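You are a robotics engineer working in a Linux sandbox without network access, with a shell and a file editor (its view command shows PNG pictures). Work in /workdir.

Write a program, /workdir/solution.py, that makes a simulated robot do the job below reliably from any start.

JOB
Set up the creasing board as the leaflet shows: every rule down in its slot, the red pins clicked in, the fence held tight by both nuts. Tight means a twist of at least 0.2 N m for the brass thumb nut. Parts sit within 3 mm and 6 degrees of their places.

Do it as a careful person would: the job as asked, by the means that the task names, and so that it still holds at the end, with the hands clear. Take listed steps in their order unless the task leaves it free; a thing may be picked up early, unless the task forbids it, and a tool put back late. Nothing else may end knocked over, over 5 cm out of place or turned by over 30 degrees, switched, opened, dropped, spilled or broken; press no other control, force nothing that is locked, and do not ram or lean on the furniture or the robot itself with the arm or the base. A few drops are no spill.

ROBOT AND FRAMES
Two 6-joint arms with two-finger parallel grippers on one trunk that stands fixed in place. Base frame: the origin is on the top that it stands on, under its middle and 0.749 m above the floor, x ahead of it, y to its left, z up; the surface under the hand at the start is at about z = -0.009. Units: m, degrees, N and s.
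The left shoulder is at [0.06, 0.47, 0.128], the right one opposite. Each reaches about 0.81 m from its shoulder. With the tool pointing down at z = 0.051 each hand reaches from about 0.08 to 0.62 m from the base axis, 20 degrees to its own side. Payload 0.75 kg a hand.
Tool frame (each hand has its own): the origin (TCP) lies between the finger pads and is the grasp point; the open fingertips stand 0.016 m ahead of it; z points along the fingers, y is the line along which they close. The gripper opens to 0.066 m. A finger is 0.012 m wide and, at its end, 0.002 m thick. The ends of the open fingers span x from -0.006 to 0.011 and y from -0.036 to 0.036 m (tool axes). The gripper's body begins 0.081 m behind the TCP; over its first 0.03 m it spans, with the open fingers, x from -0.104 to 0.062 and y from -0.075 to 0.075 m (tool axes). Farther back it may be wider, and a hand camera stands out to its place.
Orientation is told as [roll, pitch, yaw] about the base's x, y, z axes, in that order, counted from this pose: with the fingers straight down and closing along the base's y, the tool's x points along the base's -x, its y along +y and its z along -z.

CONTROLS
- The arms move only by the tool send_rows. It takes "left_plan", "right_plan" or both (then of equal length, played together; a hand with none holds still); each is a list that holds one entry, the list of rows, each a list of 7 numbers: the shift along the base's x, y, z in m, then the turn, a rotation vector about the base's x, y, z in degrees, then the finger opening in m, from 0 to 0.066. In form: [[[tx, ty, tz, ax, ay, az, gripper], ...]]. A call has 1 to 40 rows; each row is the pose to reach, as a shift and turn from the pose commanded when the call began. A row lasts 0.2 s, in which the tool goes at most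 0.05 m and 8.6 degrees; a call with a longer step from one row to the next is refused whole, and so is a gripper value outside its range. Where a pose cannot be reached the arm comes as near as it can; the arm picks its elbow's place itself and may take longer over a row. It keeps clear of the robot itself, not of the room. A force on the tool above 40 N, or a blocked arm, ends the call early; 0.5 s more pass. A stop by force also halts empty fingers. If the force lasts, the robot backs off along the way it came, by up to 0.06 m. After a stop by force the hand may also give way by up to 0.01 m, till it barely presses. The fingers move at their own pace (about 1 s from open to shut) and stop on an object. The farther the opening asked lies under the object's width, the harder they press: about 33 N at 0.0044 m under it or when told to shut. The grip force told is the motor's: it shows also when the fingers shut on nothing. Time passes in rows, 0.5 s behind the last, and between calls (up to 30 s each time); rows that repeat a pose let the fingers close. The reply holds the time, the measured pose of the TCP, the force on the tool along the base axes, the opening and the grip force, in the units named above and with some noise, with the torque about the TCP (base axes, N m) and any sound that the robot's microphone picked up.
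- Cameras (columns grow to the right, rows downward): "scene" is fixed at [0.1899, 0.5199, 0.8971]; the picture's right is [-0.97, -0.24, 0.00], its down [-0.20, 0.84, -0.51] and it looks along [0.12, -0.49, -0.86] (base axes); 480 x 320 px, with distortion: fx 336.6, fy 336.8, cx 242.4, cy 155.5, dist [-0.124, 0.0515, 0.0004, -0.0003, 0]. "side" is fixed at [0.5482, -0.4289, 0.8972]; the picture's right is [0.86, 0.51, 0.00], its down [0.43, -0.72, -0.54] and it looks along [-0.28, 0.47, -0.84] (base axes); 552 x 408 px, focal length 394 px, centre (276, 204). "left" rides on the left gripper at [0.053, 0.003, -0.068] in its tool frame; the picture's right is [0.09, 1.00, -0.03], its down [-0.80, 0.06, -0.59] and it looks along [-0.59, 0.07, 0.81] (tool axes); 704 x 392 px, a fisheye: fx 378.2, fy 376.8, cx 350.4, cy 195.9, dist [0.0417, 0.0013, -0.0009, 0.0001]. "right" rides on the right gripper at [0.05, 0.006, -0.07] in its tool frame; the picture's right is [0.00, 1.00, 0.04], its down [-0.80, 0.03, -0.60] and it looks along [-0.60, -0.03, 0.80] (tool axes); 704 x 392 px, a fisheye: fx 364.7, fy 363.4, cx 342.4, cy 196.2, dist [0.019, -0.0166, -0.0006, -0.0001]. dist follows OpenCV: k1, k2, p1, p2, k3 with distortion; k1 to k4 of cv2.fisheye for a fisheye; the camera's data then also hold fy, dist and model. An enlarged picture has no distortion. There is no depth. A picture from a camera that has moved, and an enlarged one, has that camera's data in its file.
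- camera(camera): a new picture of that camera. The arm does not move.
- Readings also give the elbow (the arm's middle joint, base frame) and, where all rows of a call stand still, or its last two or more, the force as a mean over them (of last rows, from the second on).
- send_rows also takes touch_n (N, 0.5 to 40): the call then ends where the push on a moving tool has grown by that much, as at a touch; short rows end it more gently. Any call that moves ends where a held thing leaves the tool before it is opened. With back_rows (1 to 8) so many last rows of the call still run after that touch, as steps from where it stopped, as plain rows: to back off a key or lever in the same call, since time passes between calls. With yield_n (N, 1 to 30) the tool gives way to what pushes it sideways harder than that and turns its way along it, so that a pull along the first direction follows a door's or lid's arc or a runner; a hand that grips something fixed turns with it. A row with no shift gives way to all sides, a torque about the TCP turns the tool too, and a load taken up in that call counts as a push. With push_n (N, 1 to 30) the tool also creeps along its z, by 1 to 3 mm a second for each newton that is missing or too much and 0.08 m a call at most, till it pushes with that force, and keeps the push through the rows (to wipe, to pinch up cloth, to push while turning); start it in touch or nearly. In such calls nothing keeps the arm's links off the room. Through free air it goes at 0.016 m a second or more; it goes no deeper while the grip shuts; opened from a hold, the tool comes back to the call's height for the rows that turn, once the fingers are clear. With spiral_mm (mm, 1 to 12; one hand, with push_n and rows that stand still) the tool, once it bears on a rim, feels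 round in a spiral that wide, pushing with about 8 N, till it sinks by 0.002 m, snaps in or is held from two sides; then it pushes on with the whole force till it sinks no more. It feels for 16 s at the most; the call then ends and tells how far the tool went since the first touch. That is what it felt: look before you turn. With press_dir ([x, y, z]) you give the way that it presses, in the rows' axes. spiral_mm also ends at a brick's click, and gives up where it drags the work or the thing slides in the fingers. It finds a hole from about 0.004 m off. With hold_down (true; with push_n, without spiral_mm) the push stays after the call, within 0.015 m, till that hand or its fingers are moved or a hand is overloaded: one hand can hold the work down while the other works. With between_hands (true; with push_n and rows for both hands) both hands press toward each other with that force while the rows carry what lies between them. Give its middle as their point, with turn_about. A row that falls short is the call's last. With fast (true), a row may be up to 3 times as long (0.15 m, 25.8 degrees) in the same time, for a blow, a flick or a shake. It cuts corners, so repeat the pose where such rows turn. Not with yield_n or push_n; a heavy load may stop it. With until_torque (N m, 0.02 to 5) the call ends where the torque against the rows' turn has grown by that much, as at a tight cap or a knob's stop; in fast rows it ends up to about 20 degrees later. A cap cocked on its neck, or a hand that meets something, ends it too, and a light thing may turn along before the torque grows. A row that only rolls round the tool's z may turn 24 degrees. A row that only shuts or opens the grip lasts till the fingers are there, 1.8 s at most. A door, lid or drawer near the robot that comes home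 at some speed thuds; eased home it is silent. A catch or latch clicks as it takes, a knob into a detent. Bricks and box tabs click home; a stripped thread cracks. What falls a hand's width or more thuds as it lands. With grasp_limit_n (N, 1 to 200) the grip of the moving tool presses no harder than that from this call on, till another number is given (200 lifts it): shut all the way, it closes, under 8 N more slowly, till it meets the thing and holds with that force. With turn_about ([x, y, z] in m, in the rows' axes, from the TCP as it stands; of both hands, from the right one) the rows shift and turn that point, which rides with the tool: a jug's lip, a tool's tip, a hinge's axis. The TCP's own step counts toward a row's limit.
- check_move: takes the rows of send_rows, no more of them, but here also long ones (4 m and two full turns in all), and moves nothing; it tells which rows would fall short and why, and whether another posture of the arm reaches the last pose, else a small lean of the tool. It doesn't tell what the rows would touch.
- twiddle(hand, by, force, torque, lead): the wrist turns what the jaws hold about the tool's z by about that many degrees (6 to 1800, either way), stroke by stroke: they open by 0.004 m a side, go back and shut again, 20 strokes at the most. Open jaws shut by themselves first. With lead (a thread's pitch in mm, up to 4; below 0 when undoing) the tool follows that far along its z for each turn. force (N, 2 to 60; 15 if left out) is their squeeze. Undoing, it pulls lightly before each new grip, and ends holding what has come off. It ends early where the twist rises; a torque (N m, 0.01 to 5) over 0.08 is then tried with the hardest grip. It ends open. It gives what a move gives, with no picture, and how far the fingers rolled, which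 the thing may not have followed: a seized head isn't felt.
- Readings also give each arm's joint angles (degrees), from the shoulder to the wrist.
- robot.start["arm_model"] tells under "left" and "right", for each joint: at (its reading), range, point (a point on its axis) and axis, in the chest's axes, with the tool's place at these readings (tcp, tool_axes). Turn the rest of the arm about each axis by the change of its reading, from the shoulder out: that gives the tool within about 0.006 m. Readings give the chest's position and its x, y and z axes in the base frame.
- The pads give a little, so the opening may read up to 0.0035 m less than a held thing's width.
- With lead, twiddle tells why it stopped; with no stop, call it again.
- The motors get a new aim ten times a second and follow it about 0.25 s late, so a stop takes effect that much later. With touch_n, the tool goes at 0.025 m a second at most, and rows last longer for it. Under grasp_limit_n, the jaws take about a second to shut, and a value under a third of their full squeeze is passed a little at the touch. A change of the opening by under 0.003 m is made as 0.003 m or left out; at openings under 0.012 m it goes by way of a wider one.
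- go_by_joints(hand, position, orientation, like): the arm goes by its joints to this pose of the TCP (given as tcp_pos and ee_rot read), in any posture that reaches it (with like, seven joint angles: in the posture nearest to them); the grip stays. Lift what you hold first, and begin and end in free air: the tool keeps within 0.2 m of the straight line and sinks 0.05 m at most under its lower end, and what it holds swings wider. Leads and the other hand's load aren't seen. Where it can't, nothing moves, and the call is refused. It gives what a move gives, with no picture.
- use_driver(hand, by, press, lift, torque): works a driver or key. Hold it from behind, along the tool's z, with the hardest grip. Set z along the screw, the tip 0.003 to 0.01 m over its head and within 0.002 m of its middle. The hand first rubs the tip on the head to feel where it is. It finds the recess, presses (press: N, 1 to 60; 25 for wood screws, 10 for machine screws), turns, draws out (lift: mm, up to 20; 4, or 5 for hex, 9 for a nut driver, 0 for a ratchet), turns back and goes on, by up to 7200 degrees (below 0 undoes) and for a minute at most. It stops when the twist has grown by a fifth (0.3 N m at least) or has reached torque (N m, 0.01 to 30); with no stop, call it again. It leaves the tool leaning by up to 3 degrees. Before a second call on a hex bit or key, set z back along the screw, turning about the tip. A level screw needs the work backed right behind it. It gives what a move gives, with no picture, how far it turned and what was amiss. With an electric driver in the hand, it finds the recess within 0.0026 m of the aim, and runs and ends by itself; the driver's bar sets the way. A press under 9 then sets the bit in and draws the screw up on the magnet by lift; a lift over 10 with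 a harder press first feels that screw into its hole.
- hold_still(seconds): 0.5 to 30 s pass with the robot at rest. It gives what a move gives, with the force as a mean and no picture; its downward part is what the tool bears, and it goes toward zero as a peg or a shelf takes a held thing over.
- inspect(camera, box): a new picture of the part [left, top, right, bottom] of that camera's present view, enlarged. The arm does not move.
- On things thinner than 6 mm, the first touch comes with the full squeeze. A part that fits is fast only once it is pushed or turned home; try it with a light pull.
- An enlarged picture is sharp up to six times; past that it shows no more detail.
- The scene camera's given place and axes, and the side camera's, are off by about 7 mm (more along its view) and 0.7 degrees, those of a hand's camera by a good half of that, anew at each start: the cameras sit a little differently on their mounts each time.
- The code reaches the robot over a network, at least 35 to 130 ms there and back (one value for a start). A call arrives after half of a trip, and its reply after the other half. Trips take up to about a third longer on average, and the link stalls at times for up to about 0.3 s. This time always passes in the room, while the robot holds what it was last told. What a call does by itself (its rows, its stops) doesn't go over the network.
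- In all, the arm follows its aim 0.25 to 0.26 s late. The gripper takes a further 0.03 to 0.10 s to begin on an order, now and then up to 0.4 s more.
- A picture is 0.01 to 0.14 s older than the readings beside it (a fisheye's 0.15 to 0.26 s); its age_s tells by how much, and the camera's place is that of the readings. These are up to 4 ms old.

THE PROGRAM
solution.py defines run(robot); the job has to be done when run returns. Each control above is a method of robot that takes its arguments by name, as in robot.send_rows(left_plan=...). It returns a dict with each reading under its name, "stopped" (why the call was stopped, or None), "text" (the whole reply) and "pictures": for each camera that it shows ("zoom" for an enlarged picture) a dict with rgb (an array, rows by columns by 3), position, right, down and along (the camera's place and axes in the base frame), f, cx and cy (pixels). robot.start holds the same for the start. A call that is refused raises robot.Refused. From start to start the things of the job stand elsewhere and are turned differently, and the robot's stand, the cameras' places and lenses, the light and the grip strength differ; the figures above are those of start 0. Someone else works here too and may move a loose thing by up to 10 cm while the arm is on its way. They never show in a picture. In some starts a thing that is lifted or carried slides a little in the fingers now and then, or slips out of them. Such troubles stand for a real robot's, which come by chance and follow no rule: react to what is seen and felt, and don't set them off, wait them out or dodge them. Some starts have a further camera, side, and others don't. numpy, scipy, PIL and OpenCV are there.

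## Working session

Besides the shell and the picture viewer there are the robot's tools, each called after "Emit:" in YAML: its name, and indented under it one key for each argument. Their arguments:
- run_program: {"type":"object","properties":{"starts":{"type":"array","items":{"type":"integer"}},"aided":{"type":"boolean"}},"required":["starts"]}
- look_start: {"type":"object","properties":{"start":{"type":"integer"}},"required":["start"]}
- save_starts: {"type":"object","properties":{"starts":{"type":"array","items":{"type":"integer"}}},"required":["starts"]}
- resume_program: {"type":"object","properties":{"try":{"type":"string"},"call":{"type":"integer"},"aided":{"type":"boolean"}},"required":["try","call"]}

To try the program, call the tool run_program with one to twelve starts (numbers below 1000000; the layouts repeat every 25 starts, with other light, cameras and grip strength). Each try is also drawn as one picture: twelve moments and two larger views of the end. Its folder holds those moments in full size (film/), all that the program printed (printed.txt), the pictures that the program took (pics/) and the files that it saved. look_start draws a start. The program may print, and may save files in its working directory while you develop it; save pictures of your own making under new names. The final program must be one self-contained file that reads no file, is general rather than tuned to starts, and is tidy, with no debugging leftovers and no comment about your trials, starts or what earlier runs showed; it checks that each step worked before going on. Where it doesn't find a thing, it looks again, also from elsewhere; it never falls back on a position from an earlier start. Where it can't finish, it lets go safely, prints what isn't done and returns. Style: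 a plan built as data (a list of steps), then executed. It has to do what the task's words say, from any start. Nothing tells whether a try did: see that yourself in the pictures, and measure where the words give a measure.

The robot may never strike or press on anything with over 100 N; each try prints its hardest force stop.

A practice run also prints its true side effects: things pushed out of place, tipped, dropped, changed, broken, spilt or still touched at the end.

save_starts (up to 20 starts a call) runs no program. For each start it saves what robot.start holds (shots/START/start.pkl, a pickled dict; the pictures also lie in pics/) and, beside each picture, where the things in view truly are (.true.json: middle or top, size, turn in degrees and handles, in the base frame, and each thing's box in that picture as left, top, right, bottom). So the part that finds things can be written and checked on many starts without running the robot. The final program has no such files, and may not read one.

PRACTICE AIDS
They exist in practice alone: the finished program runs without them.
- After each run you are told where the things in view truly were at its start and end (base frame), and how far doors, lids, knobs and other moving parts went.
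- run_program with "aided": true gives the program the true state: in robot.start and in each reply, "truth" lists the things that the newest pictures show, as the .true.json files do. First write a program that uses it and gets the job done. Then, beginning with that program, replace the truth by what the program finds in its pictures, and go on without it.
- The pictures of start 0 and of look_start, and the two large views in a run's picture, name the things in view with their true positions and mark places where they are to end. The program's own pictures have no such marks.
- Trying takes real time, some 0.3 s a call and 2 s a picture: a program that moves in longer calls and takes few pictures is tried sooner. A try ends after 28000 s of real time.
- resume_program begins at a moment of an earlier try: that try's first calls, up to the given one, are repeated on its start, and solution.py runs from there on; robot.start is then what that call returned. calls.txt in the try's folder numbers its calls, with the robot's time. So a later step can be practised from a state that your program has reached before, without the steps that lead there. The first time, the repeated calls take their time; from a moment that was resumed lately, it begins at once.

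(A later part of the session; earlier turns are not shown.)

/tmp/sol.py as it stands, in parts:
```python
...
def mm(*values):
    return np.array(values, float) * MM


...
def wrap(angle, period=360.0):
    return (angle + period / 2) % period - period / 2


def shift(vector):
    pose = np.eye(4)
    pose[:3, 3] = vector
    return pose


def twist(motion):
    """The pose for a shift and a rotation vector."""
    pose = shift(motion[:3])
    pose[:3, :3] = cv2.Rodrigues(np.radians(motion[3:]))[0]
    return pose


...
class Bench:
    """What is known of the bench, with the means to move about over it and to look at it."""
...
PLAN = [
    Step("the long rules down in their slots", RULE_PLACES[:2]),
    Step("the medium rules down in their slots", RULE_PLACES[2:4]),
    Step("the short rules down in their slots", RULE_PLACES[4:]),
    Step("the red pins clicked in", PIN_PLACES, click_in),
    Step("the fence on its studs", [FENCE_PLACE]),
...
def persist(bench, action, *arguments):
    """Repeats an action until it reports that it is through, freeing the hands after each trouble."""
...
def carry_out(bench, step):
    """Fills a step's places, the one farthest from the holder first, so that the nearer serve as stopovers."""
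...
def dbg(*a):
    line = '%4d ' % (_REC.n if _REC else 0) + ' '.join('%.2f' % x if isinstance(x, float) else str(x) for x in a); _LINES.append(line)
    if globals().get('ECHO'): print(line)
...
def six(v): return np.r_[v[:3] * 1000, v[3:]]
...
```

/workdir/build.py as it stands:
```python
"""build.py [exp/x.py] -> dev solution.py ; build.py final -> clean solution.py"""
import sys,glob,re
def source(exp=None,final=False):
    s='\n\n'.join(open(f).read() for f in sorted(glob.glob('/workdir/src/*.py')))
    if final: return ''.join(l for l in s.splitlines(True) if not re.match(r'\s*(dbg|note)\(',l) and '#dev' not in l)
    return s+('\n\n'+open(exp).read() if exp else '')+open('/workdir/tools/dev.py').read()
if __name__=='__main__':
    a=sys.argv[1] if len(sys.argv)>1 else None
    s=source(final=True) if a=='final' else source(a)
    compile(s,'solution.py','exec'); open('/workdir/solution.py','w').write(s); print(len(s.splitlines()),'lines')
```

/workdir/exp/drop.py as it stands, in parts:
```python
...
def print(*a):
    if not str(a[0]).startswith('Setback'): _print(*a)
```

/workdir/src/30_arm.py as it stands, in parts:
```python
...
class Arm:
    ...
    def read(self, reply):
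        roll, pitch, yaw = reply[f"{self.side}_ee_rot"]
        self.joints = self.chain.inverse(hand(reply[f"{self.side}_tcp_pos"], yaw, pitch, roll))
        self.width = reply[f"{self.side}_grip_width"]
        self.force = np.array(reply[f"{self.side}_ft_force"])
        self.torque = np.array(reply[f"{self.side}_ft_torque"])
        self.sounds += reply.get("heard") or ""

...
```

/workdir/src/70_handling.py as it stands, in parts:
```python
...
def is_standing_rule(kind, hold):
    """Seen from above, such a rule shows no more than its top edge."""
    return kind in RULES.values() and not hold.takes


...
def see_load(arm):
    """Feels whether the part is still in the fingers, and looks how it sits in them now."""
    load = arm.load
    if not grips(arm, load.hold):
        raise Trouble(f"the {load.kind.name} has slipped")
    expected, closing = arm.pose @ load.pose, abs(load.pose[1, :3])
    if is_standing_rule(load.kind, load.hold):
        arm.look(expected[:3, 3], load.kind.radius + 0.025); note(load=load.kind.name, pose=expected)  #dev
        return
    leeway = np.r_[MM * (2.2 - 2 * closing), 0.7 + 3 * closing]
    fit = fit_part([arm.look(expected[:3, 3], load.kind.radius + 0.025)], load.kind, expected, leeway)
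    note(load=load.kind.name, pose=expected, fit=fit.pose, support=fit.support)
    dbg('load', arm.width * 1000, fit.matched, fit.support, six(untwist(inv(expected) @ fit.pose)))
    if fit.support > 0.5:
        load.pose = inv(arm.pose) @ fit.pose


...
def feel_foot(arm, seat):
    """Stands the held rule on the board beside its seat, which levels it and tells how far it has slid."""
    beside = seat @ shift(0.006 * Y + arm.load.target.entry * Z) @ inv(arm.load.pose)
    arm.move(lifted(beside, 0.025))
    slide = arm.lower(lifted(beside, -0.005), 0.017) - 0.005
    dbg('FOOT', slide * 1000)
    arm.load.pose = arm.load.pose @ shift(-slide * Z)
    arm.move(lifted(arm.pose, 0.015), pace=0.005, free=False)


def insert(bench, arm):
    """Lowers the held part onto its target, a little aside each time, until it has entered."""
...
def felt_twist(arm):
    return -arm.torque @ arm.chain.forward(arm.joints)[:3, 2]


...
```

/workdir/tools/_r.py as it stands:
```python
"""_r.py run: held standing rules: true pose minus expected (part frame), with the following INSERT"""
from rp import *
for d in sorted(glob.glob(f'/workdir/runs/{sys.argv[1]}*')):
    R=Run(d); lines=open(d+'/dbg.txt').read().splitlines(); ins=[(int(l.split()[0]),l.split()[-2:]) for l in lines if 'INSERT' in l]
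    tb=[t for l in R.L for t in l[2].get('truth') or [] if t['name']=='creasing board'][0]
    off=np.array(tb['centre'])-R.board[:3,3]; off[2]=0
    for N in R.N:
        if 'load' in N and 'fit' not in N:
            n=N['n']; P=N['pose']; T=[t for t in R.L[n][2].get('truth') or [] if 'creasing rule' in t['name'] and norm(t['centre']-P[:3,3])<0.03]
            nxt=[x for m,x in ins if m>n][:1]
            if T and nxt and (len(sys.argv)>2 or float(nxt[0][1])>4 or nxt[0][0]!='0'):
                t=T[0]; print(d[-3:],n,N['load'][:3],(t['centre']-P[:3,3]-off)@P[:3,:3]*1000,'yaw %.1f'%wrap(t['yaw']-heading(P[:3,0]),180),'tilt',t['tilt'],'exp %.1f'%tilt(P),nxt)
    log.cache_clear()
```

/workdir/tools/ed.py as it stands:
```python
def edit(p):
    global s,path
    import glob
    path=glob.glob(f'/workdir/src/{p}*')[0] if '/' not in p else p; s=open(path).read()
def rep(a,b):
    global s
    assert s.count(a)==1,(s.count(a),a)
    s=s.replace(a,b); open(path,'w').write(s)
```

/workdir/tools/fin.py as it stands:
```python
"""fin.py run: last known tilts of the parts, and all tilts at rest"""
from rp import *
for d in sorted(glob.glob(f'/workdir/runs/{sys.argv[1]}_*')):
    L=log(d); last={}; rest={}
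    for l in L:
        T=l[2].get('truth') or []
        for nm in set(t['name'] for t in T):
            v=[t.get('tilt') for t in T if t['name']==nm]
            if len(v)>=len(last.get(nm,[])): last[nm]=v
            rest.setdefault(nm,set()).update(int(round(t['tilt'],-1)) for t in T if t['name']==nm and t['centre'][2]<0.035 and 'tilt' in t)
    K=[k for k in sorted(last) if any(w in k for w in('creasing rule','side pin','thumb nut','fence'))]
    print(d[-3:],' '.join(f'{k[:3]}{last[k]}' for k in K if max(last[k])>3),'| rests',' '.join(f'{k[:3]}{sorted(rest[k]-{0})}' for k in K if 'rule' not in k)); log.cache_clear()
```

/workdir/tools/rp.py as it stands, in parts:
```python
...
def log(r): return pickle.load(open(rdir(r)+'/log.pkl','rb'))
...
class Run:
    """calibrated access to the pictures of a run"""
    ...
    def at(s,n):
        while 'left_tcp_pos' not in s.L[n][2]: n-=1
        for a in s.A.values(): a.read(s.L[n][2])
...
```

```bash
cd /workdir/tools && python3 _r.py 047; grep -B7 -A3 "TROUBLE" ../runs/047_start400/dbg.txt | cut -c1-150; grep -h "FOOT" ../runs/047_start40*/dbg.txt
```

```text
400 190 med [-0.37 -0.01 -1.38] yaw 0.4 tilt 0 exp 0.5 [['0', '10.96']]
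400 458 sho [ 0.03  0.01 -1.51] yaw 0.1 tilt 0 exp 0.4 [['0', '11.29']]
400 484 sho [-0.63  0.04 -0.64] yaw -0.0 tilt 0 exp 0.1 [['1', '0.04']]
402 290 sho [ 0.05 -0.72 -2.65] yaw -0.2 tilt 0 exp 0.3 [['0', '11.08']]
402 315 sho [-1.23 -0.2  -1.67] yaw -0.2 tilt 1 exp 0.6 [['1', '-0.14']]
 186    creep 7 [-0.24 -0.65  0.27 -0.2   0.21 -0.26] owed 0.00 [-0.1 -1.4  3.5]
 187 close 1.00 [-0.36 -0.19 -1.07 -0.07 -0.31  0.23]
 187    creep 1 [0. 0. 0. 0. 0. 0.] owed 0.00 [-0.9  2.5  2.1]
 191 track board 30 1.00 [ 0.64 -0.41  0.03 -0.01 -0.01 -0.05]
 195    creep 5 [ 1.37  0.36  3.49 -0.24 -0.04  0.27] owed 0.00 [ 2.4 -5.   1.5]
 199    creep 5 [ -0.53   0.88 -14.96   0.34   0.4    0.05] owed 4.77 [  3.6 -14.3   8. ]
 199 INSERT medium rule 0 10.96
 200 TROUBLE a pose is out of the left arm's reach
 207 track board 29 1.00 [-0.14  0.16 -0.05 -0.   -0.01 -0.  ]
 209    creep 3 [ 1.39 -0.89  0.93 -0.82 -0.28  0.21] owed 0.00 [  3.3 -11.6   1.9]
 221    creep 13 [-0.39  0.26 -4.77  0.33  0.23  0.13] owed 5.19 [ 2.6 -8.9 11.4]
 481 FOOT 0.28
 312 FOOT -0.12
 378 FOOT -0.31
```

```bash
cd /workdir && cat > /tmp/e.py <<'EOF'
import sys; sys.path.insert(0,'/workdir/tools')
from ed import *
edit('70')
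rep('''    beside = seat @ shift(0.006 * Y + arm.load.target.entry * Z) @ inv(arm.load.pose)
''','''    load = arm.load
    beside = max((seat @ shift([0, aside, load.target.entry]) @ inv(load.pose) for aside in mm(-6, 6)), key=arm.margin)
''')
rep("    arm.load.pose = arm.load.pose @ shift(-slide * Z)\n","    load.pose = load.pose @ shift(-slide * Z)\n")
EOF
python3 /tmp/e.py; cat > exp/slide.py <<'EOF'
_take = take_hold
_rng = np.random.default_rng()
def take_hold(bench, arm, kind, pose, hold):
    if is_standing_rule(kind, hold) and _rng.random() < 0.7:
        e = np.r_[mm(_rng.uniform(-3, 3), 0, _rng.uniform(0, 7)), 0, _rng.uniform(-4, 4), 0]
        dbg('SLID', six(e))
        moved = replace(hold, tool=twist(e) @ hold.tool)
        return _take(bench, arm, kind, pose, moved) @ twist(e)
    return _take(bench, arm, kind, pose, hold)
def experiment(robot):
    bench = Bench(robot)
    persist(bench, Bench.survey)
    for step in PLAN[:3]:
        print(carry_out(bench, step))
    persist(bench, clear_hands)
EOF
python3 build.py exp/slide.py; cd tools; python3 _r.py 035 | cut -c1-110 | head -40
```

```text
2181 lines
103 93 lon [-0.24 -0.18 -0.36] yaw -0.4 tilt 0 exp 0.5 [['0', '10.79']]
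103 106 lon [-0.17  0.08  0.6 ] yaw -0.4 tilt 1 exp 0.3 [['1', '0.02']]
103 247 med [-0.   -0.53  0.25] yaw 0.4 tilt 0 exp 0.2 [['0', '11.63']]
103 261 med [ 0.69 -1.08  0.39] yaw 0.4 tilt 1 exp 0.5 [['1', '-0.08']]
105 370 sho [ 0.82  0.22 -3.03] yaw 0.9 tilt 1 exp 0.5 [['0', '11.26']]
105 383 sho [ 0.28 -0.17 -2.55] yaw 0.2 tilt 1 exp 0.7 [['1', '0.00']]
107 103 lon [-0.42  0.2  -0.26] yaw 0.6 tilt 0 exp 0.2 [['0', '5.57']]
107 119 lon [ 0.09 -0.21 -0.66] yaw 1.5 tilt 4 exp 0.3 [['1', '5.77']]
107 138 lon [0.87 0.23 1.23] yaw 0.7 tilt 4 exp 0.3 [['2', '5.61']]
107 156 lon [ 0.26 -0.86 -0.15] yaw 1.1 tilt 5 exp 0.1 [['3', '-0.55']]
109 296 sho [ 1.45 -0.43 -1.7 ] yaw 0.9 tilt 1 exp 0.6 [['0', '11.50']]
109 312 sho [ 1.07 -0.22 -1.58] yaw 1.0 tilt 1 exp 0.9 [['1', '-0.03']]
111 93 lon [ 0.26  0.37 -1.07] yaw 0.3 tilt 0 exp 0.3 [['0', '10.36']]
111 107 lon [ 0.07 -0.05 -0.88] yaw 0.1 tilt 2 exp 0.3 [['1', '0.45']]
111 247 med [ 0.13  0.6  -0.73] yaw 0.2 tilt 0 exp 0.1 [['0', '10.63']]
111 260 med [ 0.33  0.65 -0.63] yaw 0.3 tilt 1 exp 0.4 [['1', '0.27']]
111 397 sho [ 0.78  0.89 -0.54] yaw 0.3 tilt 0 exp 0.2 [['0', '10.86']]
111 414 sho [ 0.74  0.12 -0.4 ] yaw -0.4 tilt 0 exp 0.3 [['1', '-0.06']]
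112 343 sho [-0.27  0.65 -0.71] yaw 0.5 tilt 0 exp 0.5 [['0', '11.03']]
112 356 sho [ 0.2  -0.44 -1.32] yaw 0.4 tilt 0 exp 0.4 [['1', '-0.16']]
112 452 sho [ 0.13  0.02 -0.85] yaw 0.4 tilt 0 exp 0.3 [['0', '11.61']]
112 465 sho [-0.48 -0.11 -1.31] yaw 0.2 tilt 1 exp 0.4 [['1', '-0.05']]
117 489 sho [ 0.54 -1.45 -0.44] yaw 0.7 tilt 0 exp 0.2 [['0', '11.75']]
117 502 sho [ 0.49 -1.12 -0.68] yaw 0.5 tilt 1 exp 0.5 [['1', '0.51']]
118 420 sho [ 0.03  0.7  -1.13] yaw -0.2 tilt 0 exp 0.3 [['0', '11.57']]
118 433 sho [ 0.52 -0.53 -0.72] yaw -0.2 tilt 1 exp 0.3 [['1', '-0.35']]
120 373 sho [ 0.19  0.59 -0.29] yaw 0.7 tilt 0 exp 0.3 [['0', '11.78']]
120 386 sho [-0.11  0.73 -0.19] yaw 0.6 tilt 0 exp 0.3 [['1', '0.01']]
```

Emit:
run_program:
  starts: [412,413,414,415]
  aided: true

```text
start 412: the program ran to its end; ended at 978 s after 877 calls; force stops 0; side effects: none; picture: runs/048_start412/film.png
truly, at the start (base frame, m): creasing board middle [0.28, 0.107, 0.021], turned -92.0 degrees; long creasing rule middle [0.338, 0.353, 0.018], turned 85.0 degrees; long creasing rule middle [0.304, 0.356, 0.018], turned 85.0 degrees; medium creasing rule middle [0.273, 0.388, 0.018], turned 85.0 degrees; medium creasing rule middle [0.234, 0.331, 0.018], turned 85.0 degrees; short creasing rule middle [0.265, 0.299, 0.018], turned 85.0 degrees; short creasing rule middle [0.241, 0.421, 0.018], turned 85.0 degrees; short creasing rule middle [0.206, 0.404, 0.018], turned 85.0 degrees; short creasing rule middle [0.199, 0.324, 0.018], turned 85.0 degrees; blue fence bar middle [0.338, -0.095, 0.008], turned -8.0 degrees; red side pin middle [0.28, -0.269, 0.006], turned 36.0 degrees; brass thumb nut middle [0.157, -0.183, 0.006], turned -124.0 degrees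; red side pin middle [0.432, -0.201, 0.006], turned -45.0 degrees; brass thumb nut middle [0.203, -0.259, 0.006], turned 153.0 degrees; slotted rule holder middle [0.27, 0.359, 0.007], turned -95.0 degrees; pin holder middle [0.339, -0.18, 0.008], turned -101.0 degrees
truly, at the end (base frame, m): creasing board middle [0.28, 0.106, 0.021], turned -92.0 degrees; long creasing rule middle [0.31, 0.105, 0.017], turned 88.0 degrees; long creasing rule middle [0.21, 0.109, 0.017], turned 88.0 degrees; medium creasing rule middle [0.263, 0.182, 0.017], turned -2.0 degrees; medium creasing rule middle [0.258, 0.032, 0.017], turned 179.0 degrees; short creasing rule middle [0.336, 0.18, 0.017], turned 179.0 degrees; short creasing rule middle [0.332, 0.03, 0.017], turned 178.0 degrees; short creasing rule middle [0.184, 0.034, 0.017], turned 179.0 degrees; short creasing rule middle [0.188, 0.184, 0.017], turned 179.0 degrees; blue fence bar middle [0.338, -0.095, 0.008], turned -8.0 degrees; red side pin middle [0.28, -0.269, 0.006], turned 36.0 degrees; brass thumb nut middle [0.157, -0.183, 0.006], turned -124.0 degrees; red side pin middle [0.432, -0.201, 0.006], turned -45.0 degrees; brass thumb nut middle [0.203, -0.259, 0.006], turned 153.0 degrees; pink layer cake middle [0.269, -0.41, 0.022], turned 89.0 degrees; brown cocoa cake middle [0.332, -0.411, 0.023], turned 89.0 degrees
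True
Setback: the left arm: stopped in row 6 (left hand): the held thing left the tool; the commanded pose is now the measured one
True
True

start 413: the program ran to its end; ended at 952 s after 890 calls; force stops 0; side effects: none; picture: runs/048_start413/film.png
truly, at the start (base frame, m): creasing board middle [0.259, 0.124, 0.014], turned 99.0 degrees; long creasing rule middle [0.388, 0.46, 0.011], turned 105.0 degrees; long creasing rule middle [0.355, 0.451, 0.011], turned 105.0 degrees; medium creasing rule middle [0.315, 0.471, 0.011], turned 105.0 degrees; medium creasing rule middle [0.298, 0.404, 0.011], turned 105.0 degrees; short creasing rule middle [0.338, 0.384, 0.011], turned 105.0 degrees; short creasing rule middle [0.274, 0.491, 0.011], turned 105.0 degrees; short creasing rule middle [0.246, 0.463, 0.011], turned 105.0 degrees; short creasing rule middle [0.267, 0.385, 0.011], turned 105.0 degrees; blue fence bar middle [0.331, -0.048, 0.001], turned 15.0 degrees; red side pin middle [0.434, -0.127, -0.001], turned 19.0 degrees; brass thumb nut middle [0.294, -0.129, -0.001], turned -151.0 degrees; red side pin middle [0.458, -0.042, -0.001], turned 111.0 degrees; brass thumb nut middle [0.226, -0.262, -0.001], turned -27.0 degrees; brown cocoa cake middle [0.406, -0.482, 0.016], turned 95.0 degrees; pink layer cake middle [0.339, -0.483, 0.015], turned 95.0 degrees
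truly, at the end (base frame, m): creasing board middle [0.259, 0.124, 0.014], turned 99.0 degrees; long creasing rule middle [0.329, 0.135, 0.01], turned 99.0 degrees; long creasing rule middle [0.23, 0.119, 0.01], turned 99.0 degrees; medium creasing rule middle [0.268, 0.202, 0.01], turned -171.0 degrees; medium creasing rule middle [0.291, 0.053, 0.01], turned -171.0 degrees; short creasing rule middle [0.34, 0.213, 0.01], turned -171.0 degrees; short creasing rule middle [0.364, 0.065, 0.01], turned -171.0 degrees; short creasing rule middle [0.217, 0.042, 0.01], turned -171.0 degrees; short creasing rule middle [0.195, 0.19, 0.01], turned -171.0 degrees; blue fence bar middle [0.331, -0.048, 0.001], turned 15.0 degrees; red side pin middle [0.434, -0.127, -0.001], turned 19.0 degrees; brass thumb nut middle [0.294, -0.129, -0.001], turned -151.0 degrees; red side pin middle [0.458, -0.042, -0.001], turned 111.0 degrees; brass thumb nut middle [0.226, -0.262, -0.001], turned -27.0 degrees; green coconut cake middle [0.27, -0.427, 0.016], turned 95.0 degrees; pink layer cake middle [0.312, -0.373, 0.015], turned 78.0 degrees
True
True
True

start 414: the program ran to its end; ended at 1031 s after 954 calls; force stops 0; side effects: none; picture: runs/048_start414/film.png
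truly, at the start (base frame, m): 
truly, at the end (base frame, m): creasing board middle [0.303, 0.046, 0.015], turned -88.0 degrees; long creasing rule middle [0.233, 0.043, 0.011], turned 92.0 degrees; long creasing rule middle [0.333, 0.047, 0.011], turned 92.0 degrees; medium creasing rule middle [0.281, 0.12, 0.011], turned -178.0 degrees; medium creasing rule middle [0.285, -0.03, 0.011], turned -178.0 degrees; short creasing rule middle [0.207, 0.117, 0.011], turned -178.0 degrees; short creasing rule middle [0.211, -0.032, 0.011], turned 2.0 degrees; short creasing rule middle [0.36, -0.027, 0.011], turned 2.0 degrees; short creasing rule middle [0.355, 0.122, 0.011], turned -178.0 degrees; blue fence bar middle [0.107, -0.189, 0.002], turned 11.0 degrees; red side pin middle [0.335, -0.238, 0.0], turned -35.0 degrees; brass thumb nut middle [0.128, -0.316, 0.0], turned 53.0 degrees; red side pin middle [0.368, -0.324, 0.0], turned 128.0 degrees; brass thumb nut middle [0.151, -0.258, 0.0], turned -94.0 degrees; pink layer cake middle [0.293, -0.441, 0.016], turned 79.0 degrees; green coconut cake middle [0.23, -0.428, 0.018], turned 79.0 degrees
True
True
True

start 415: the program ran to its end; ended at 868 s after 753 calls; force stops 0; side effects: none; picture: runs/048_start415/film.png
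truly, at the start (base frame, m): creasing board middle [0.377, 0.056, 0.013], turned -97.0 degrees; long creasing rule middle [0.466, 0.347, 0.009], turned 78.0 degrees; long creasing rule middle [0.432, 0.354, 0.009], turned 78.0 degrees; medium creasing rule middle [0.405, 0.39, 0.009], turned 78.0 degrees; medium creasing rule middle [0.36, 0.338, 0.009], turned 78.0 degrees; short creasing rule middle [0.387, 0.302, 0.009], turned 78.0 degrees; short creasing rule middle [0.378, 0.426, 0.009], turned 78.0 degrees; short creasing rule middle [0.34, 0.413, 0.009], turned 78.0 degrees; short creasing rule middle [0.324, 0.335, 0.009], turned 78.0 degrees; blue fence bar middle [0.168, -0.242, 0.0], turned -123.0 degrees; red side pin middle [0.336, -0.107, -0.002], turned 108.0 degrees; brass thumb nut middle [0.302, -0.157, -0.002], turned 113.0 degrees; red side pin middle [0.484, -0.138, -0.002], turned -146.0 degrees; brass thumb nut middle [0.227, -0.127, -0.002], turned -76.0 degrees; pin holder middle [0.414, -0.241, 0.0], turned -67.0 degrees; slotted rule holder middle [0.399, 0.361, -0.001], turned -102.0 degrees
truly, at the end (base frame, m): creasing board middle [0.377, 0.056, 0.013], turned -97.0 degrees; long creasing rule middle [0.407, 0.052, 0.008], turned 83.0 degrees; long creasing rule middle [0.308, 0.066, 0.008], turned 83.0 degrees; medium creasing rule middle [0.368, 0.133, 0.008], turned 173.0 degrees; medium creasing rule middle [0.348, -0.015, 0.008], turned -7.0 degrees; short creasing rule middle [0.441, 0.123, 0.008], turned 173.0 degrees; short creasing rule middle [0.293, 0.143, 0.008], turned 173.0 degrees; short creasing rule middle [0.275, -0.006, 0.008], turned 173.0 degrees; short creasing rule middle [0.421, -0.025, 0.008],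 turned -8.0 degrees; blue fence bar middle [0.168, -0.242, 0.0], turned -123.0 degrees; red side pin middle [0.336, -0.107, -0.002], turned 108.0 degrees; brass thumb nut middle [0.302, -0.157, -0.002], turned 113.0 degrees; red side pin middle [0.484, -0.138, -0.002], turned -146.0 degrees; brass thumb nut middle [0.227, -0.127, -0.002], turned -76.0 degrees; pink layer cake middle [0.271, -0.453, 0.014], turned 101.0 degrees; green coconut cake middle [0.208, -0.419, 0.015], turned 91.0 degrees
True
True
Setback: the left arm: stopped in row 18 (left hand): the held thing left the tool; the commanded pose is now the measured one
True
```

```bash
cd /workdir; for d in runs/048_*; do grep "INSERT\|TROUBLE\|SLID\|FOOT\|STEP" $d/dbg.txt | awk '/STEP/{printf "\n%s ",$3} /SLID/{$1="";$2=""; printf "%s ",$0} /INSERT/{printf "%s ",$NF} /FOOT/{printf "(%s) ",$NF} /TROUBLE/{printf "T "}' | sed 's/  */ /g'; done; cd tools; python3 fin.py 048; cd ..;  for s in 401 410 406 403; do grep "STEP thumb\|cpu" runs/046_start$s/dbg.txt | tr '\n' ' '; grep -c stroke runs/046_start$s/dbg.txt; done; grep stroke runs/046_start410/dbg.txt | cut -c1-100
```

```text
long [-2.36 0. 0.85 0. 2.84 0. ] 6.87 (0.88) 5.85 (-0.33) 5.89 (-0.49) 6.07 (-0.04) 6.00 (-0.37) 0.12 
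long [-1.21 0. 0.56 0. 2.37 0. ] 6.79 (0.76) -0.18 
medium 0.44 
medium [2.21 0. 1.17 0. 1.81 0. ] 6.24 (5.87) 0.39 [-1.15 0. 6.31 0. 1.91 0. ] T -0.02 
short 1.19 
short [-1.61 0. 3.02 0. -0.56 0. ] 14.44 (3.50) 11.81 (-0.06) 11.61 (0.25) -0.41 
short 0.29 
short [ 2.32 0. 0.9 0. -3.05 0. ] 11.83 (1.50) 10.25 (0.07) 0.01 
long [-2.82 0. 4.7 0. 2.38 0. ] 10.39 (4.47) 5.57 (-0.42) 5.83 (-0.29) 0.97 
long [ 1.97 0. 5.65 0. -1.01 0. ] 11.23 (5.34) 5.60 (-0.35) -0.28 
medium [-2.51 0. 2.68 0. 0.89 0. ] 8.39 (2.22) 11.07 (-0.26) 5.08 (-0.83) 0.13 
medium [-0.88 0. 0.56 0. -3.69 0. ] 0.27 
short [ 0.56 0. 0.39 0. -2.06 0. ] 10.89 (0.78) 12.73 (2.51) -0.06 
short [0.21 0. 4.55 0. 3.81 0. ] 4.88 (4.88) -0.87 
short [-1.71 0. 4.81 0. -1.56 0. ] 7.48 (7.91) 10.71 (-0.58) 11.03 (-0.66) 0.00 
short [-1.1 0. 0.47 0. 3.69 0. ] 14.95 (3.56) 11.11 (-0.01) 11.86 (-0.35) -0.23 
long [-2.23 0. 1.62 0. 3.57 0. ] 7.16 (1.06) 5.64 (-0.46) 5.65 (-0.42) 0.19 
long [-0.18 0. 0.77 0. -0.54 0. ] 0.72 
medium [2.3 0. 0.06 0. 2.36 0. ] 4.98 (2.45) 2.56 [-2.82 0. 0.63 0. 0.92 0. ] 10.89 (0.34) 11.58 (0.02) 10.75 (-0.33) 9.84 (0.16) 10.60 (-0.28) -0.15 
medium [-1.29 0. 4.83 0. 3.88 0. ] 10.70 (4.18) -0.11 
short [-1.7 0. 2.11 0. -2.75 0. ] 13.34 (1.73) 11.24 (0.22) 10.67 (-0.76) -0.14 
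short [-0.91 0. 2. 0. 3.84 0. ] 12.83 (3.01) 9.10 (0.38) 9.45 (-0.07) -0.13 
short [0.02 0. 1.08 0. 1.74 0. ] 1.36 
short [0.61 0. 0.36 0. 0.83 0. ] 0.68 
long [-0.3 0. 3.3 0. -1.52 0. ] 2.84 
long 0.01 
medium [-0.5 0. 6.01 0. -2.61 0. ] 5.66 (5.42) -0.03 
medium [-0.34 0. 5.75 0. -1.38 0. ] 6.16 (6.43) -0.37 
short [-0.51 0. 5.15 0. 2.62 0. ] 15.36 (5.01) -0.09 
short [-1.02 0. 6.47 0. -2.27 0. ] 6.03 (6.01) 11.51 (0.35) 10.45 (0.32) -0.12 
short [ 1.72 0. 6.97 0. -3.86 0. ] T -0.53 -1.91 
short -0.47 412 red[90, 90] | rests blu[] bra[] red[90]
413 red[90, 90] | rests blu[] bra[] red[90]
414 red[90, 90] | rests blu[] bra[] red[90]
415 red[90, 90] | rests blu[] bra[] red[90]
 781 STEP thumb nut 1480 STEP thumb nut 1805 cpu 64.40 38
 772 STEP thumb nut 1456 STEP thumb nut 1810 cpu 64.24 39
 766 STEP thumb nut 1467 STEP thumb nut 1800 cpu 62.54 37
 718 STEP thumb nut 1037 STEP thumb nut 1340 cpu 58.54 23
 834 stroke right 5 75 1386.53 False 0 [0.8  0.16 5.83] [-12.6 -16.8  -1.7]
 855 stroke right 7 105 1281.53 False 0 [ 0.13 -0.03  5.89] [ -9.4 -16.6  -6.4]
 877 stroke right 5 75 1206.53 False 0 [-0.54 -0.56  5.5 ] [-10.4 -16.2  -6.6]
 897 stroke right 7 105 1101.53 False 0 [-0.91 -0.66  5.91] [ -9.2 -17.6  -8.5]
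 918 stroke right 5 75 1026.53 False 0 [-1.53 -1.64  5.65] [-10.1 -15.4 -10.1]
 939 stroke right 7 105 921.53 False 0 [-2.23 -2.13  5.39] [-10.7 -18.2  -9.9]
 959 stroke right 5 75 846.53 False 0 [-2.45 -2.9   5.1 ] [ -9.9 -13.8  -9.9]
 978 stroke right 7 105 741.53 False 0 [-3.11 -3.32  4.48] [ -9.9 -16.9  -9.9]
1000 stroke right 5 75 666.53 False 0 [-3.11 -3.93  4.14] [ -9.9 -12.9  -6.8]
1018 stroke right 7 105 561.53 False 0 [-3.6  -3.87  3.82] [ -6.9 -14.   -4.1]
1039 stroke right 5 75 486.53 False 0 [-3.54 -4.15  3.59] [ -9.2 -15.6  -8.4]
1056 stroke right 7 105 381.53 False 0 [-3.95 -4.32  3.33] [ -7.4 -14.1  -8. ]
1074 stroke right 5 75 306.53 False 0 [-3.76 -4.75  3.52] [-6.6 -9.5 -8.5]
1092 stroke right 7 105 201.53 False 0 [-4.33 -4.6   3.22] [ -7.6 -14.1  -8. ]
1111 stroke right 5 75 126.53 False 0 [-4.41 -4.73  2.82] [-10.7 -14.   -8.6]
1131 stroke right 7 105 21.53 False 0 [-4.49 -5.16  2.63] [ -8.4 -16.8  -5.5]
1153 stroke right 5 75 -53.47 False 0 [-4.65 -5.15  2.4 ] [-10.  -15.1  -7.2]
1180 stroke right 7 105 -158.47 False 0 [-4.71 -5.17  1.95] [ -7.9 -14.1  -4.3]
1205 stroke right 5 75 -233.47 False 0 [-4.46 -5.3   1.74] [-10.8 -15.7  -7.7]
1228 stroke right 7 105 -338.47 False 0 [-4.61 -5.06  1.3 ] [ -8.7 -15.6  -4.5]
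1250 stroke right 5 75 -413.47 False 0 [-4.27 -5.27  0.82] [ -9.3 -14.   -8.1]
1273 stroke right 7 105 -518.47 False 0 [-4.43 -5.08  0.7 ] [ -9.3 -15.1  -1.5]
1293 stroke right 5 75 -533.47 True 0 [-3.68 -5.07  0.79] [12.5 12.3 -0.7]
1324 stroke right 3 30 -533.47 False 0 [-4.33 -5.59  0.63] [-10.6 -11.8  -1. ]
1342 stroke right 7 105 -563.47 True 0 [-3.46 -5.43  0.66] [12.5 11.  -3.5]
1371 stroke right 3 30 -563.47 False 0 [-4.5  -5.66  0.11] [ -9.2 -11.1   0.3]
1395 stroke right 5 90 -638.47 True 0 [-4.97 -5.8   0.62] [ -9.8 -15.8  -7.4]
1421 stroke right 3 30 -638.47 True 1 [-4.47 -6.39 -0.  ] [4.6 4.  8.7]
1446 stroke right 3 30 -638.47 True 2 [-3.96 -5.51  0.06] [8.3 7.4 8.7]
1556 stroke left 0 300 1108.15 False 0 [-0.09  1.52  5.2 ] [-3.6  4.1 -0.2]
1578 stroke left 0 300 808.15 False 0 [0.04 1.11 4.82] [-5.5  5.3 -4.7]
1599 stroke left 0 300 508.15 False 0 [0.25 1.1  3.68] [ 1.9 -1.1  0. ]
1621 stroke left 0 300 208.15 False 0 [0.18 1.27 2.97] [ 8.4 -7.6  0.9]
1650 stroke left 0 300 -91.85 False 0 [-0.22  1.47  2.55] [-4.3  4.7 -3.2]
1690 stroke left 0 300 -391.85 False 0 [0.05 1.34 1.62] [ 15.8 -13.9  -2.3]
1727 stroke left 0 300 -691.85 False 0 [-0.39  1.61  0.45] [-3.6  2.3 -3. ]
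1751 stroke left 0 300 -766.85 True 0 [0.19 1.7  0.51] [ -1.6   1.5 -10. ]
1777 stroke left 0 30 -766.85 True 1 [-0.58  1.66 -0.09] [ 9.9 -8.5  9.1]
1798 stroke left 0 30 -766.85 True 2 [-0.46  1.44  0.03] [-3.5  1.9  1.9]
```

View /workdir/runs/046_start410/film.png

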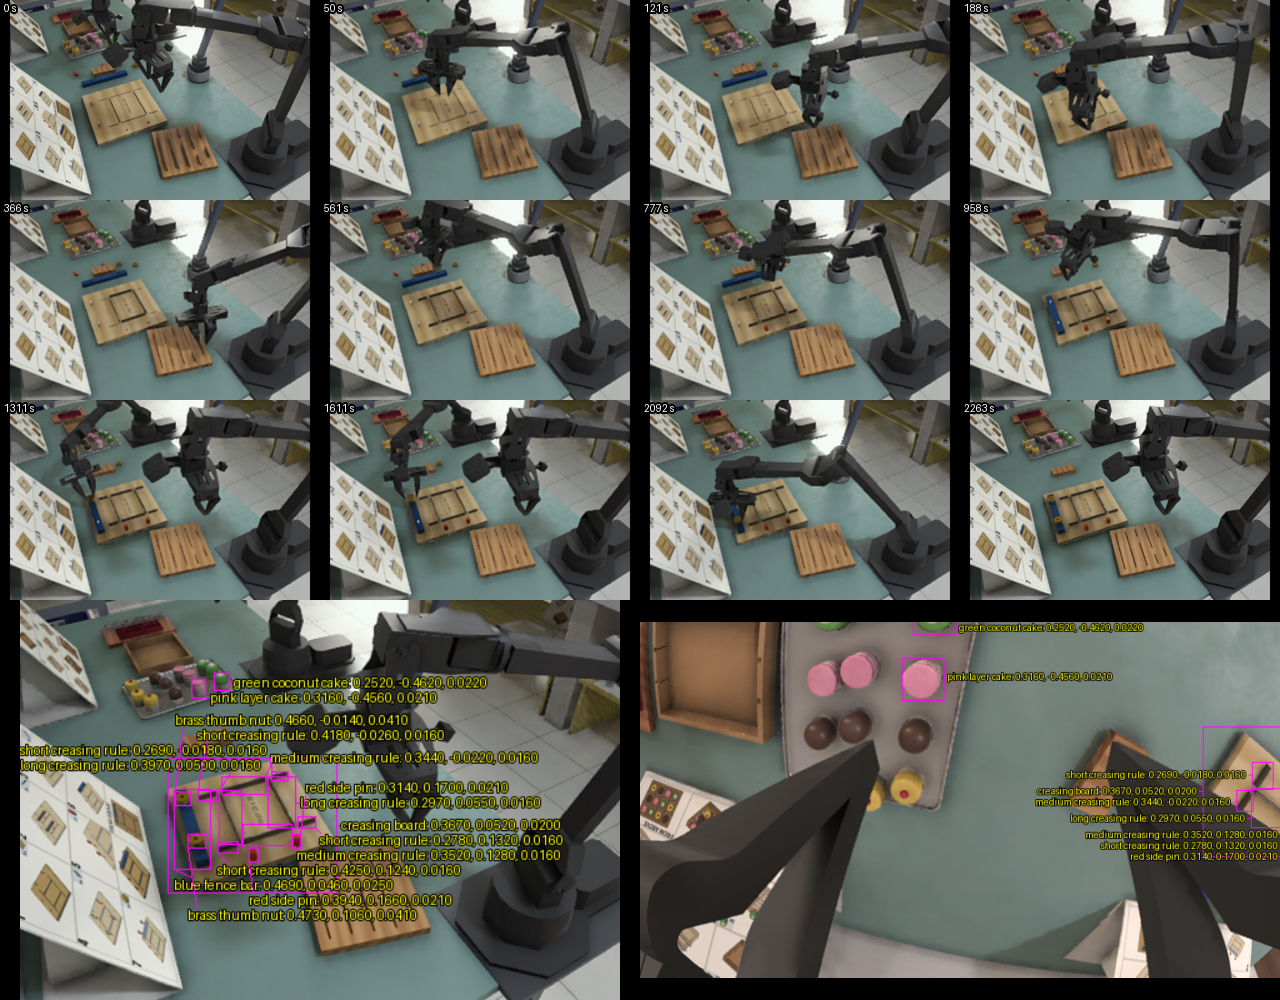

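```bash
cd /workdir/tools; cat > _w.py <<'EOF'
"""_w.py run: for each nut, per stroke after first snug: true turn and twists"""
from rp import *
for d in sorted(glob.glob(f'/workdir/runs/{sys.argv[1]}*')):
    L=log(d); lines=open(d+'/dbg.txt').read().splitlines(); out=''; tw=[]; yaw=None; P=None; by=0
    def ty(n):
        global by
        T=L[n][2].get('truth') or []
        by=([t['yaw'] for t in T if t['name']=='creasing board'] or [by])[0]
        T=[t for t in T if 'thumb' in t['name'] and norm(t['centre']-P)<0.03]
        return T[0]['yaw']-by if T else None
    for l in lines:
        w=l.split()
        if 'STEP thumb' in l: out+='\n'+d[-3:]+' '; yaw=None
        if 'stereo thumb' in l: P=mm(*map(float,l.split('[')[2].split(']')[0].split()))
        if P is not None and len(w)>1 and (w[1]=='hover' or 'stereo thumb' in l):
            y=ty(int(w[0]))
            if tw: out+=f"{tag} {len(tw)}x {' '.join(tw[-2:])} d{wrap(yaw-y) if None not in (y,yaw) else -1:.0f} | "
            yaw=y; tw=[]
        if len(w)>1 and w[1]=='wring': tw.append(w[2][-3:])
        if len(w)>1 and w[1]=='turn': out+=f'snug({w[3]}) '
        if len(w)>1 and w[1]=='stroke': tag='h'+w[3]
    print(out,end=''); log.cache_clear()
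EOF
python3 _w.py 046
```

```text
400 snug(0.33) h0 7x .47 .43 d-1 | h0 4x .41 .45 d-1 | 
400 snug(0.26) h1 7x .36 .37 d7 | h1 6x .35 .37 d2 | 
401 snug(0.36) h1 13x .06 .03 d38 | snug(0.39) h1 6x .36 .38 d2 | h1 5x .43 .40 d6 | 
401 snug(0.25) h0 9x .29 .31 d6 | h0 3x .41 .42 d2 | 
402 snug(0.32) h0 5x .43 .46 d-1 | h0 4x .45 .47 d-1 | 
402 snug(0.17) h0 13x .17 .16 d38 | snug(0.36) h0 5x .43 .44 d2 | h0 9x .44 .49 d4 | 
403 snug(0.29) h0 8x .47 .44 d6 | h0 4x .44 .45 d1 | 
403 snug(0.29) h0 4x .42 .43 d4 | h0 5x .46 .42 d2 | 
404 snug(0.29) h0 4x .42 .47 d5 | h0 5x .50 .48 d2 | 
404 snug(0.22) h0 6x .46 .46 d7 | h0 7x .38 .40 d3 | 
405 snug(0.25) h0 4x .45 .47 d2 | h0 7x .31 .34 d2 | 
405 snug(0.26) h0 5x .42 .42 d4 | h0 6x .43 .41 d2 | 
406 snug(0.23) h1 5x .33 .31 d2 | h1 7x .34 .33 d1 | h1 4x .31 .37 d2 | h1 9x .41 .36 d4 | 
406 snug(0.31) h0 6x .40 .42 d6 | h0 7x .41 .38 d2 | 
407 snug(0.34) h0 7x .42 .48 d5 | h0 5x .41 .43 d2 | 
407 snug(0.32) h0 5x .43 .42 d6 | h0 4x .45 .42 d1 | 
408 snug(0.30) h0 5x .43 .41 d5 | h0 9x .42 .42 d3 | 
408 snug(0.28) h0 7x .41 .40 d7 | h0 3x .45 .45 d1 | 
409 snug(0.27) h0 5x .41 .42 d5 | h0 4x .42 .50 d2 | 
409 snug(0.29) h0 6x .43 .47 d5 | h0 3x .41 .47 d1 | 
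410 snug(0.28) h3 13x .10 .08 d38 | snug(0.33) h3 13x .02 .03 d38 | snug(0.21) h3 11x .39 .41 d10 | h3 6x .44 .45 d7 | 
410 snug(0.25) h0 9x .46 .40 d6 | h0 3x .41 .44 d1 | 
411 snug(0.28) h0 6x .42 .42 d6 | h0 4x .42 .46 d2 | 
411 snug(0.29) h0 11x .48 .51 d11 | h0 5x .47 .49 d2 | 
```

```bash
cd /workdir/tools; cat > _w2.py <<'EOF'
from rp import *
for d in sorted(glob.glob(f'/workdir/runs/{sys.argv[1]}*')):
    R=Run(d); lines=open(d+'/dbg.txt').read().splitlines(); out=[]; free=[]; borne=[]; wr=[]
    for l in lines+['0 STEP thumb']:
        w=l.split()
        if 'STEP thumb' in l and borne:
            print(d[-3:],tag,'free %.2f (%.2f..%.2f)'%tuple(np.percentile(free,[50,10,90])),'last',np.array(free[-4:]),'borne',np.array(borne),'net %.2f'%(max(borne)-np.median(free))); free=[]; borne=[]
        if len(w)<2: continue
        if w[1]=='close': n0=int(w[0]); wr=[]
        if w[1]=='wring': wr.append(float(w[2]))
        if w[1]=='stroke':
            a=R.A[w[2]]; tag=w[2][0]+w[3]
            if wr: borne.append(np.minimum(wr[1:],wr[:-1]).max() if len(wr)>1 else 0)
            else:
                for n in range(n0+1,int(w[0])+1): R.at(n); free.append(felt_twist(a))
    log.cache_clear()
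EOF
python3 _w2.py 046
```

```text
400 r0 free 0.04 (0.01..0.09) last [0.08 0.08 0.15 0.33] borne [0.43 0.41] net 0.39
400 l1 free -0.03 (-0.08..0.02) last [-0.08 -0.01 -0.02  0.26] borne [0.37 0.35] net 0.40
401 r1 free -0.01 (-0.07..0.05) last [0.02 0.12 0.13 0.39] borne [0.05 0.36 0.4 ] net 0.41
401 l0 free 0.05 (0.01..0.08) last [0.02 0.   0.08 0.25] borne [0.38 0.41] net 0.36
402 r0 free 0.02 (-0.02..0.10) last [0.01 0.1  0.1  0.32] borne [0.43 0.45] net 0.43
402 l0 free 0.05 (-0.02..0.12) last [0.1  0.09 0.17 0.36] borne [0.16 0.43 0.44] net 0.39
403 r0 free 0.04 (-0.01..0.10) last [0.1  0.03 0.11 0.29] borne [0.44 0.44] net 0.40
403 r0 free 0.04 (-0.01..0.08) last [0.05 0.03 0.09 0.29] borne [0.42 0.42] net 0.38
404 l0 free 0.07 (-0.01..0.13) last [-0.01  0.06  0.07  0.29] borne [0.42 0.48] net 0.41
404 l0 free 0.06 (-0.01..0.11) last [0.08 0.12 0.08 0.22] borne [0.46 0.38] net 0.40
405 r0 free 0.06 (-0.00..0.10) last [ 0.06 -0.    0.12  0.25] borne [0.45 0.37] net 0.39
405 r0 free 0.07 (-0.00..0.11) last [-0.    0.01  0.06  0.26] borne [0.42 0.41] net 0.35
406 l1 free -0.00 (-0.05..0.05) last [-0.04 -0.03  0.14  0.23] borne [0.31 0.34 0.31 0.37] net 0.37
406 l0 free 0.05 (-0.01..0.09) last [0.   0.05 0.04 0.31] borne [0.4 0.4] net 0.35
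407 l0 free 0.04 (0.02..0.07) last [0.03 0.06 0.14 0.34] borne [0.42 0.41] net 0.38
407 l0 free 0.04 (-0.01..0.10) last [0.04 0.03 0.05 0.32] borne [0.42 0.42] net 0.38
408 l0 free 0.05 (0.01..0.08) last [0.07 0.06 0.07 0.3 ] borne [0.41 0.42] net 0.37
408 l0 free 0.05 (-0.02..0.09) last [0.07 0.05 0.04 0.28] borne [0.4  0.45] net 0.40
409 l0 free 0.05 (0.00..0.10) last [0.06 0.07 0.11 0.27] borne [0.41 0.42] net 0.37
409 l0 free 0.04 (-0.02..0.09) last [-0.   -0.04  0.1   0.29] borne [0.43 0.41] net 0.39
410 r3 free -0.03 (-0.09..0.04) last [-0.08 -0.09  0.03  0.21] borne [0.1  0.03 0.39 0.44] net 0.47
410 l0 free 0.04 (0.02..0.08) last [0.07 0.03 0.06 0.25] borne [0.4  0.41] net 0.37
411 l0 free 0.04 (0.02..0.07) last [0.03 0.06 0.06 0.28] borne [0.42 0.42] net 0.38
411 l0 free 0.02 (-0.01..0.09) last [0.06 0.06 0.07 0.29] borne [0.48 0.47] net 0.46
```

```bash
cd /workdir; python3 build.py; rm -rf runs/0[0-2]*/pics
```

```text
2164 lines
```

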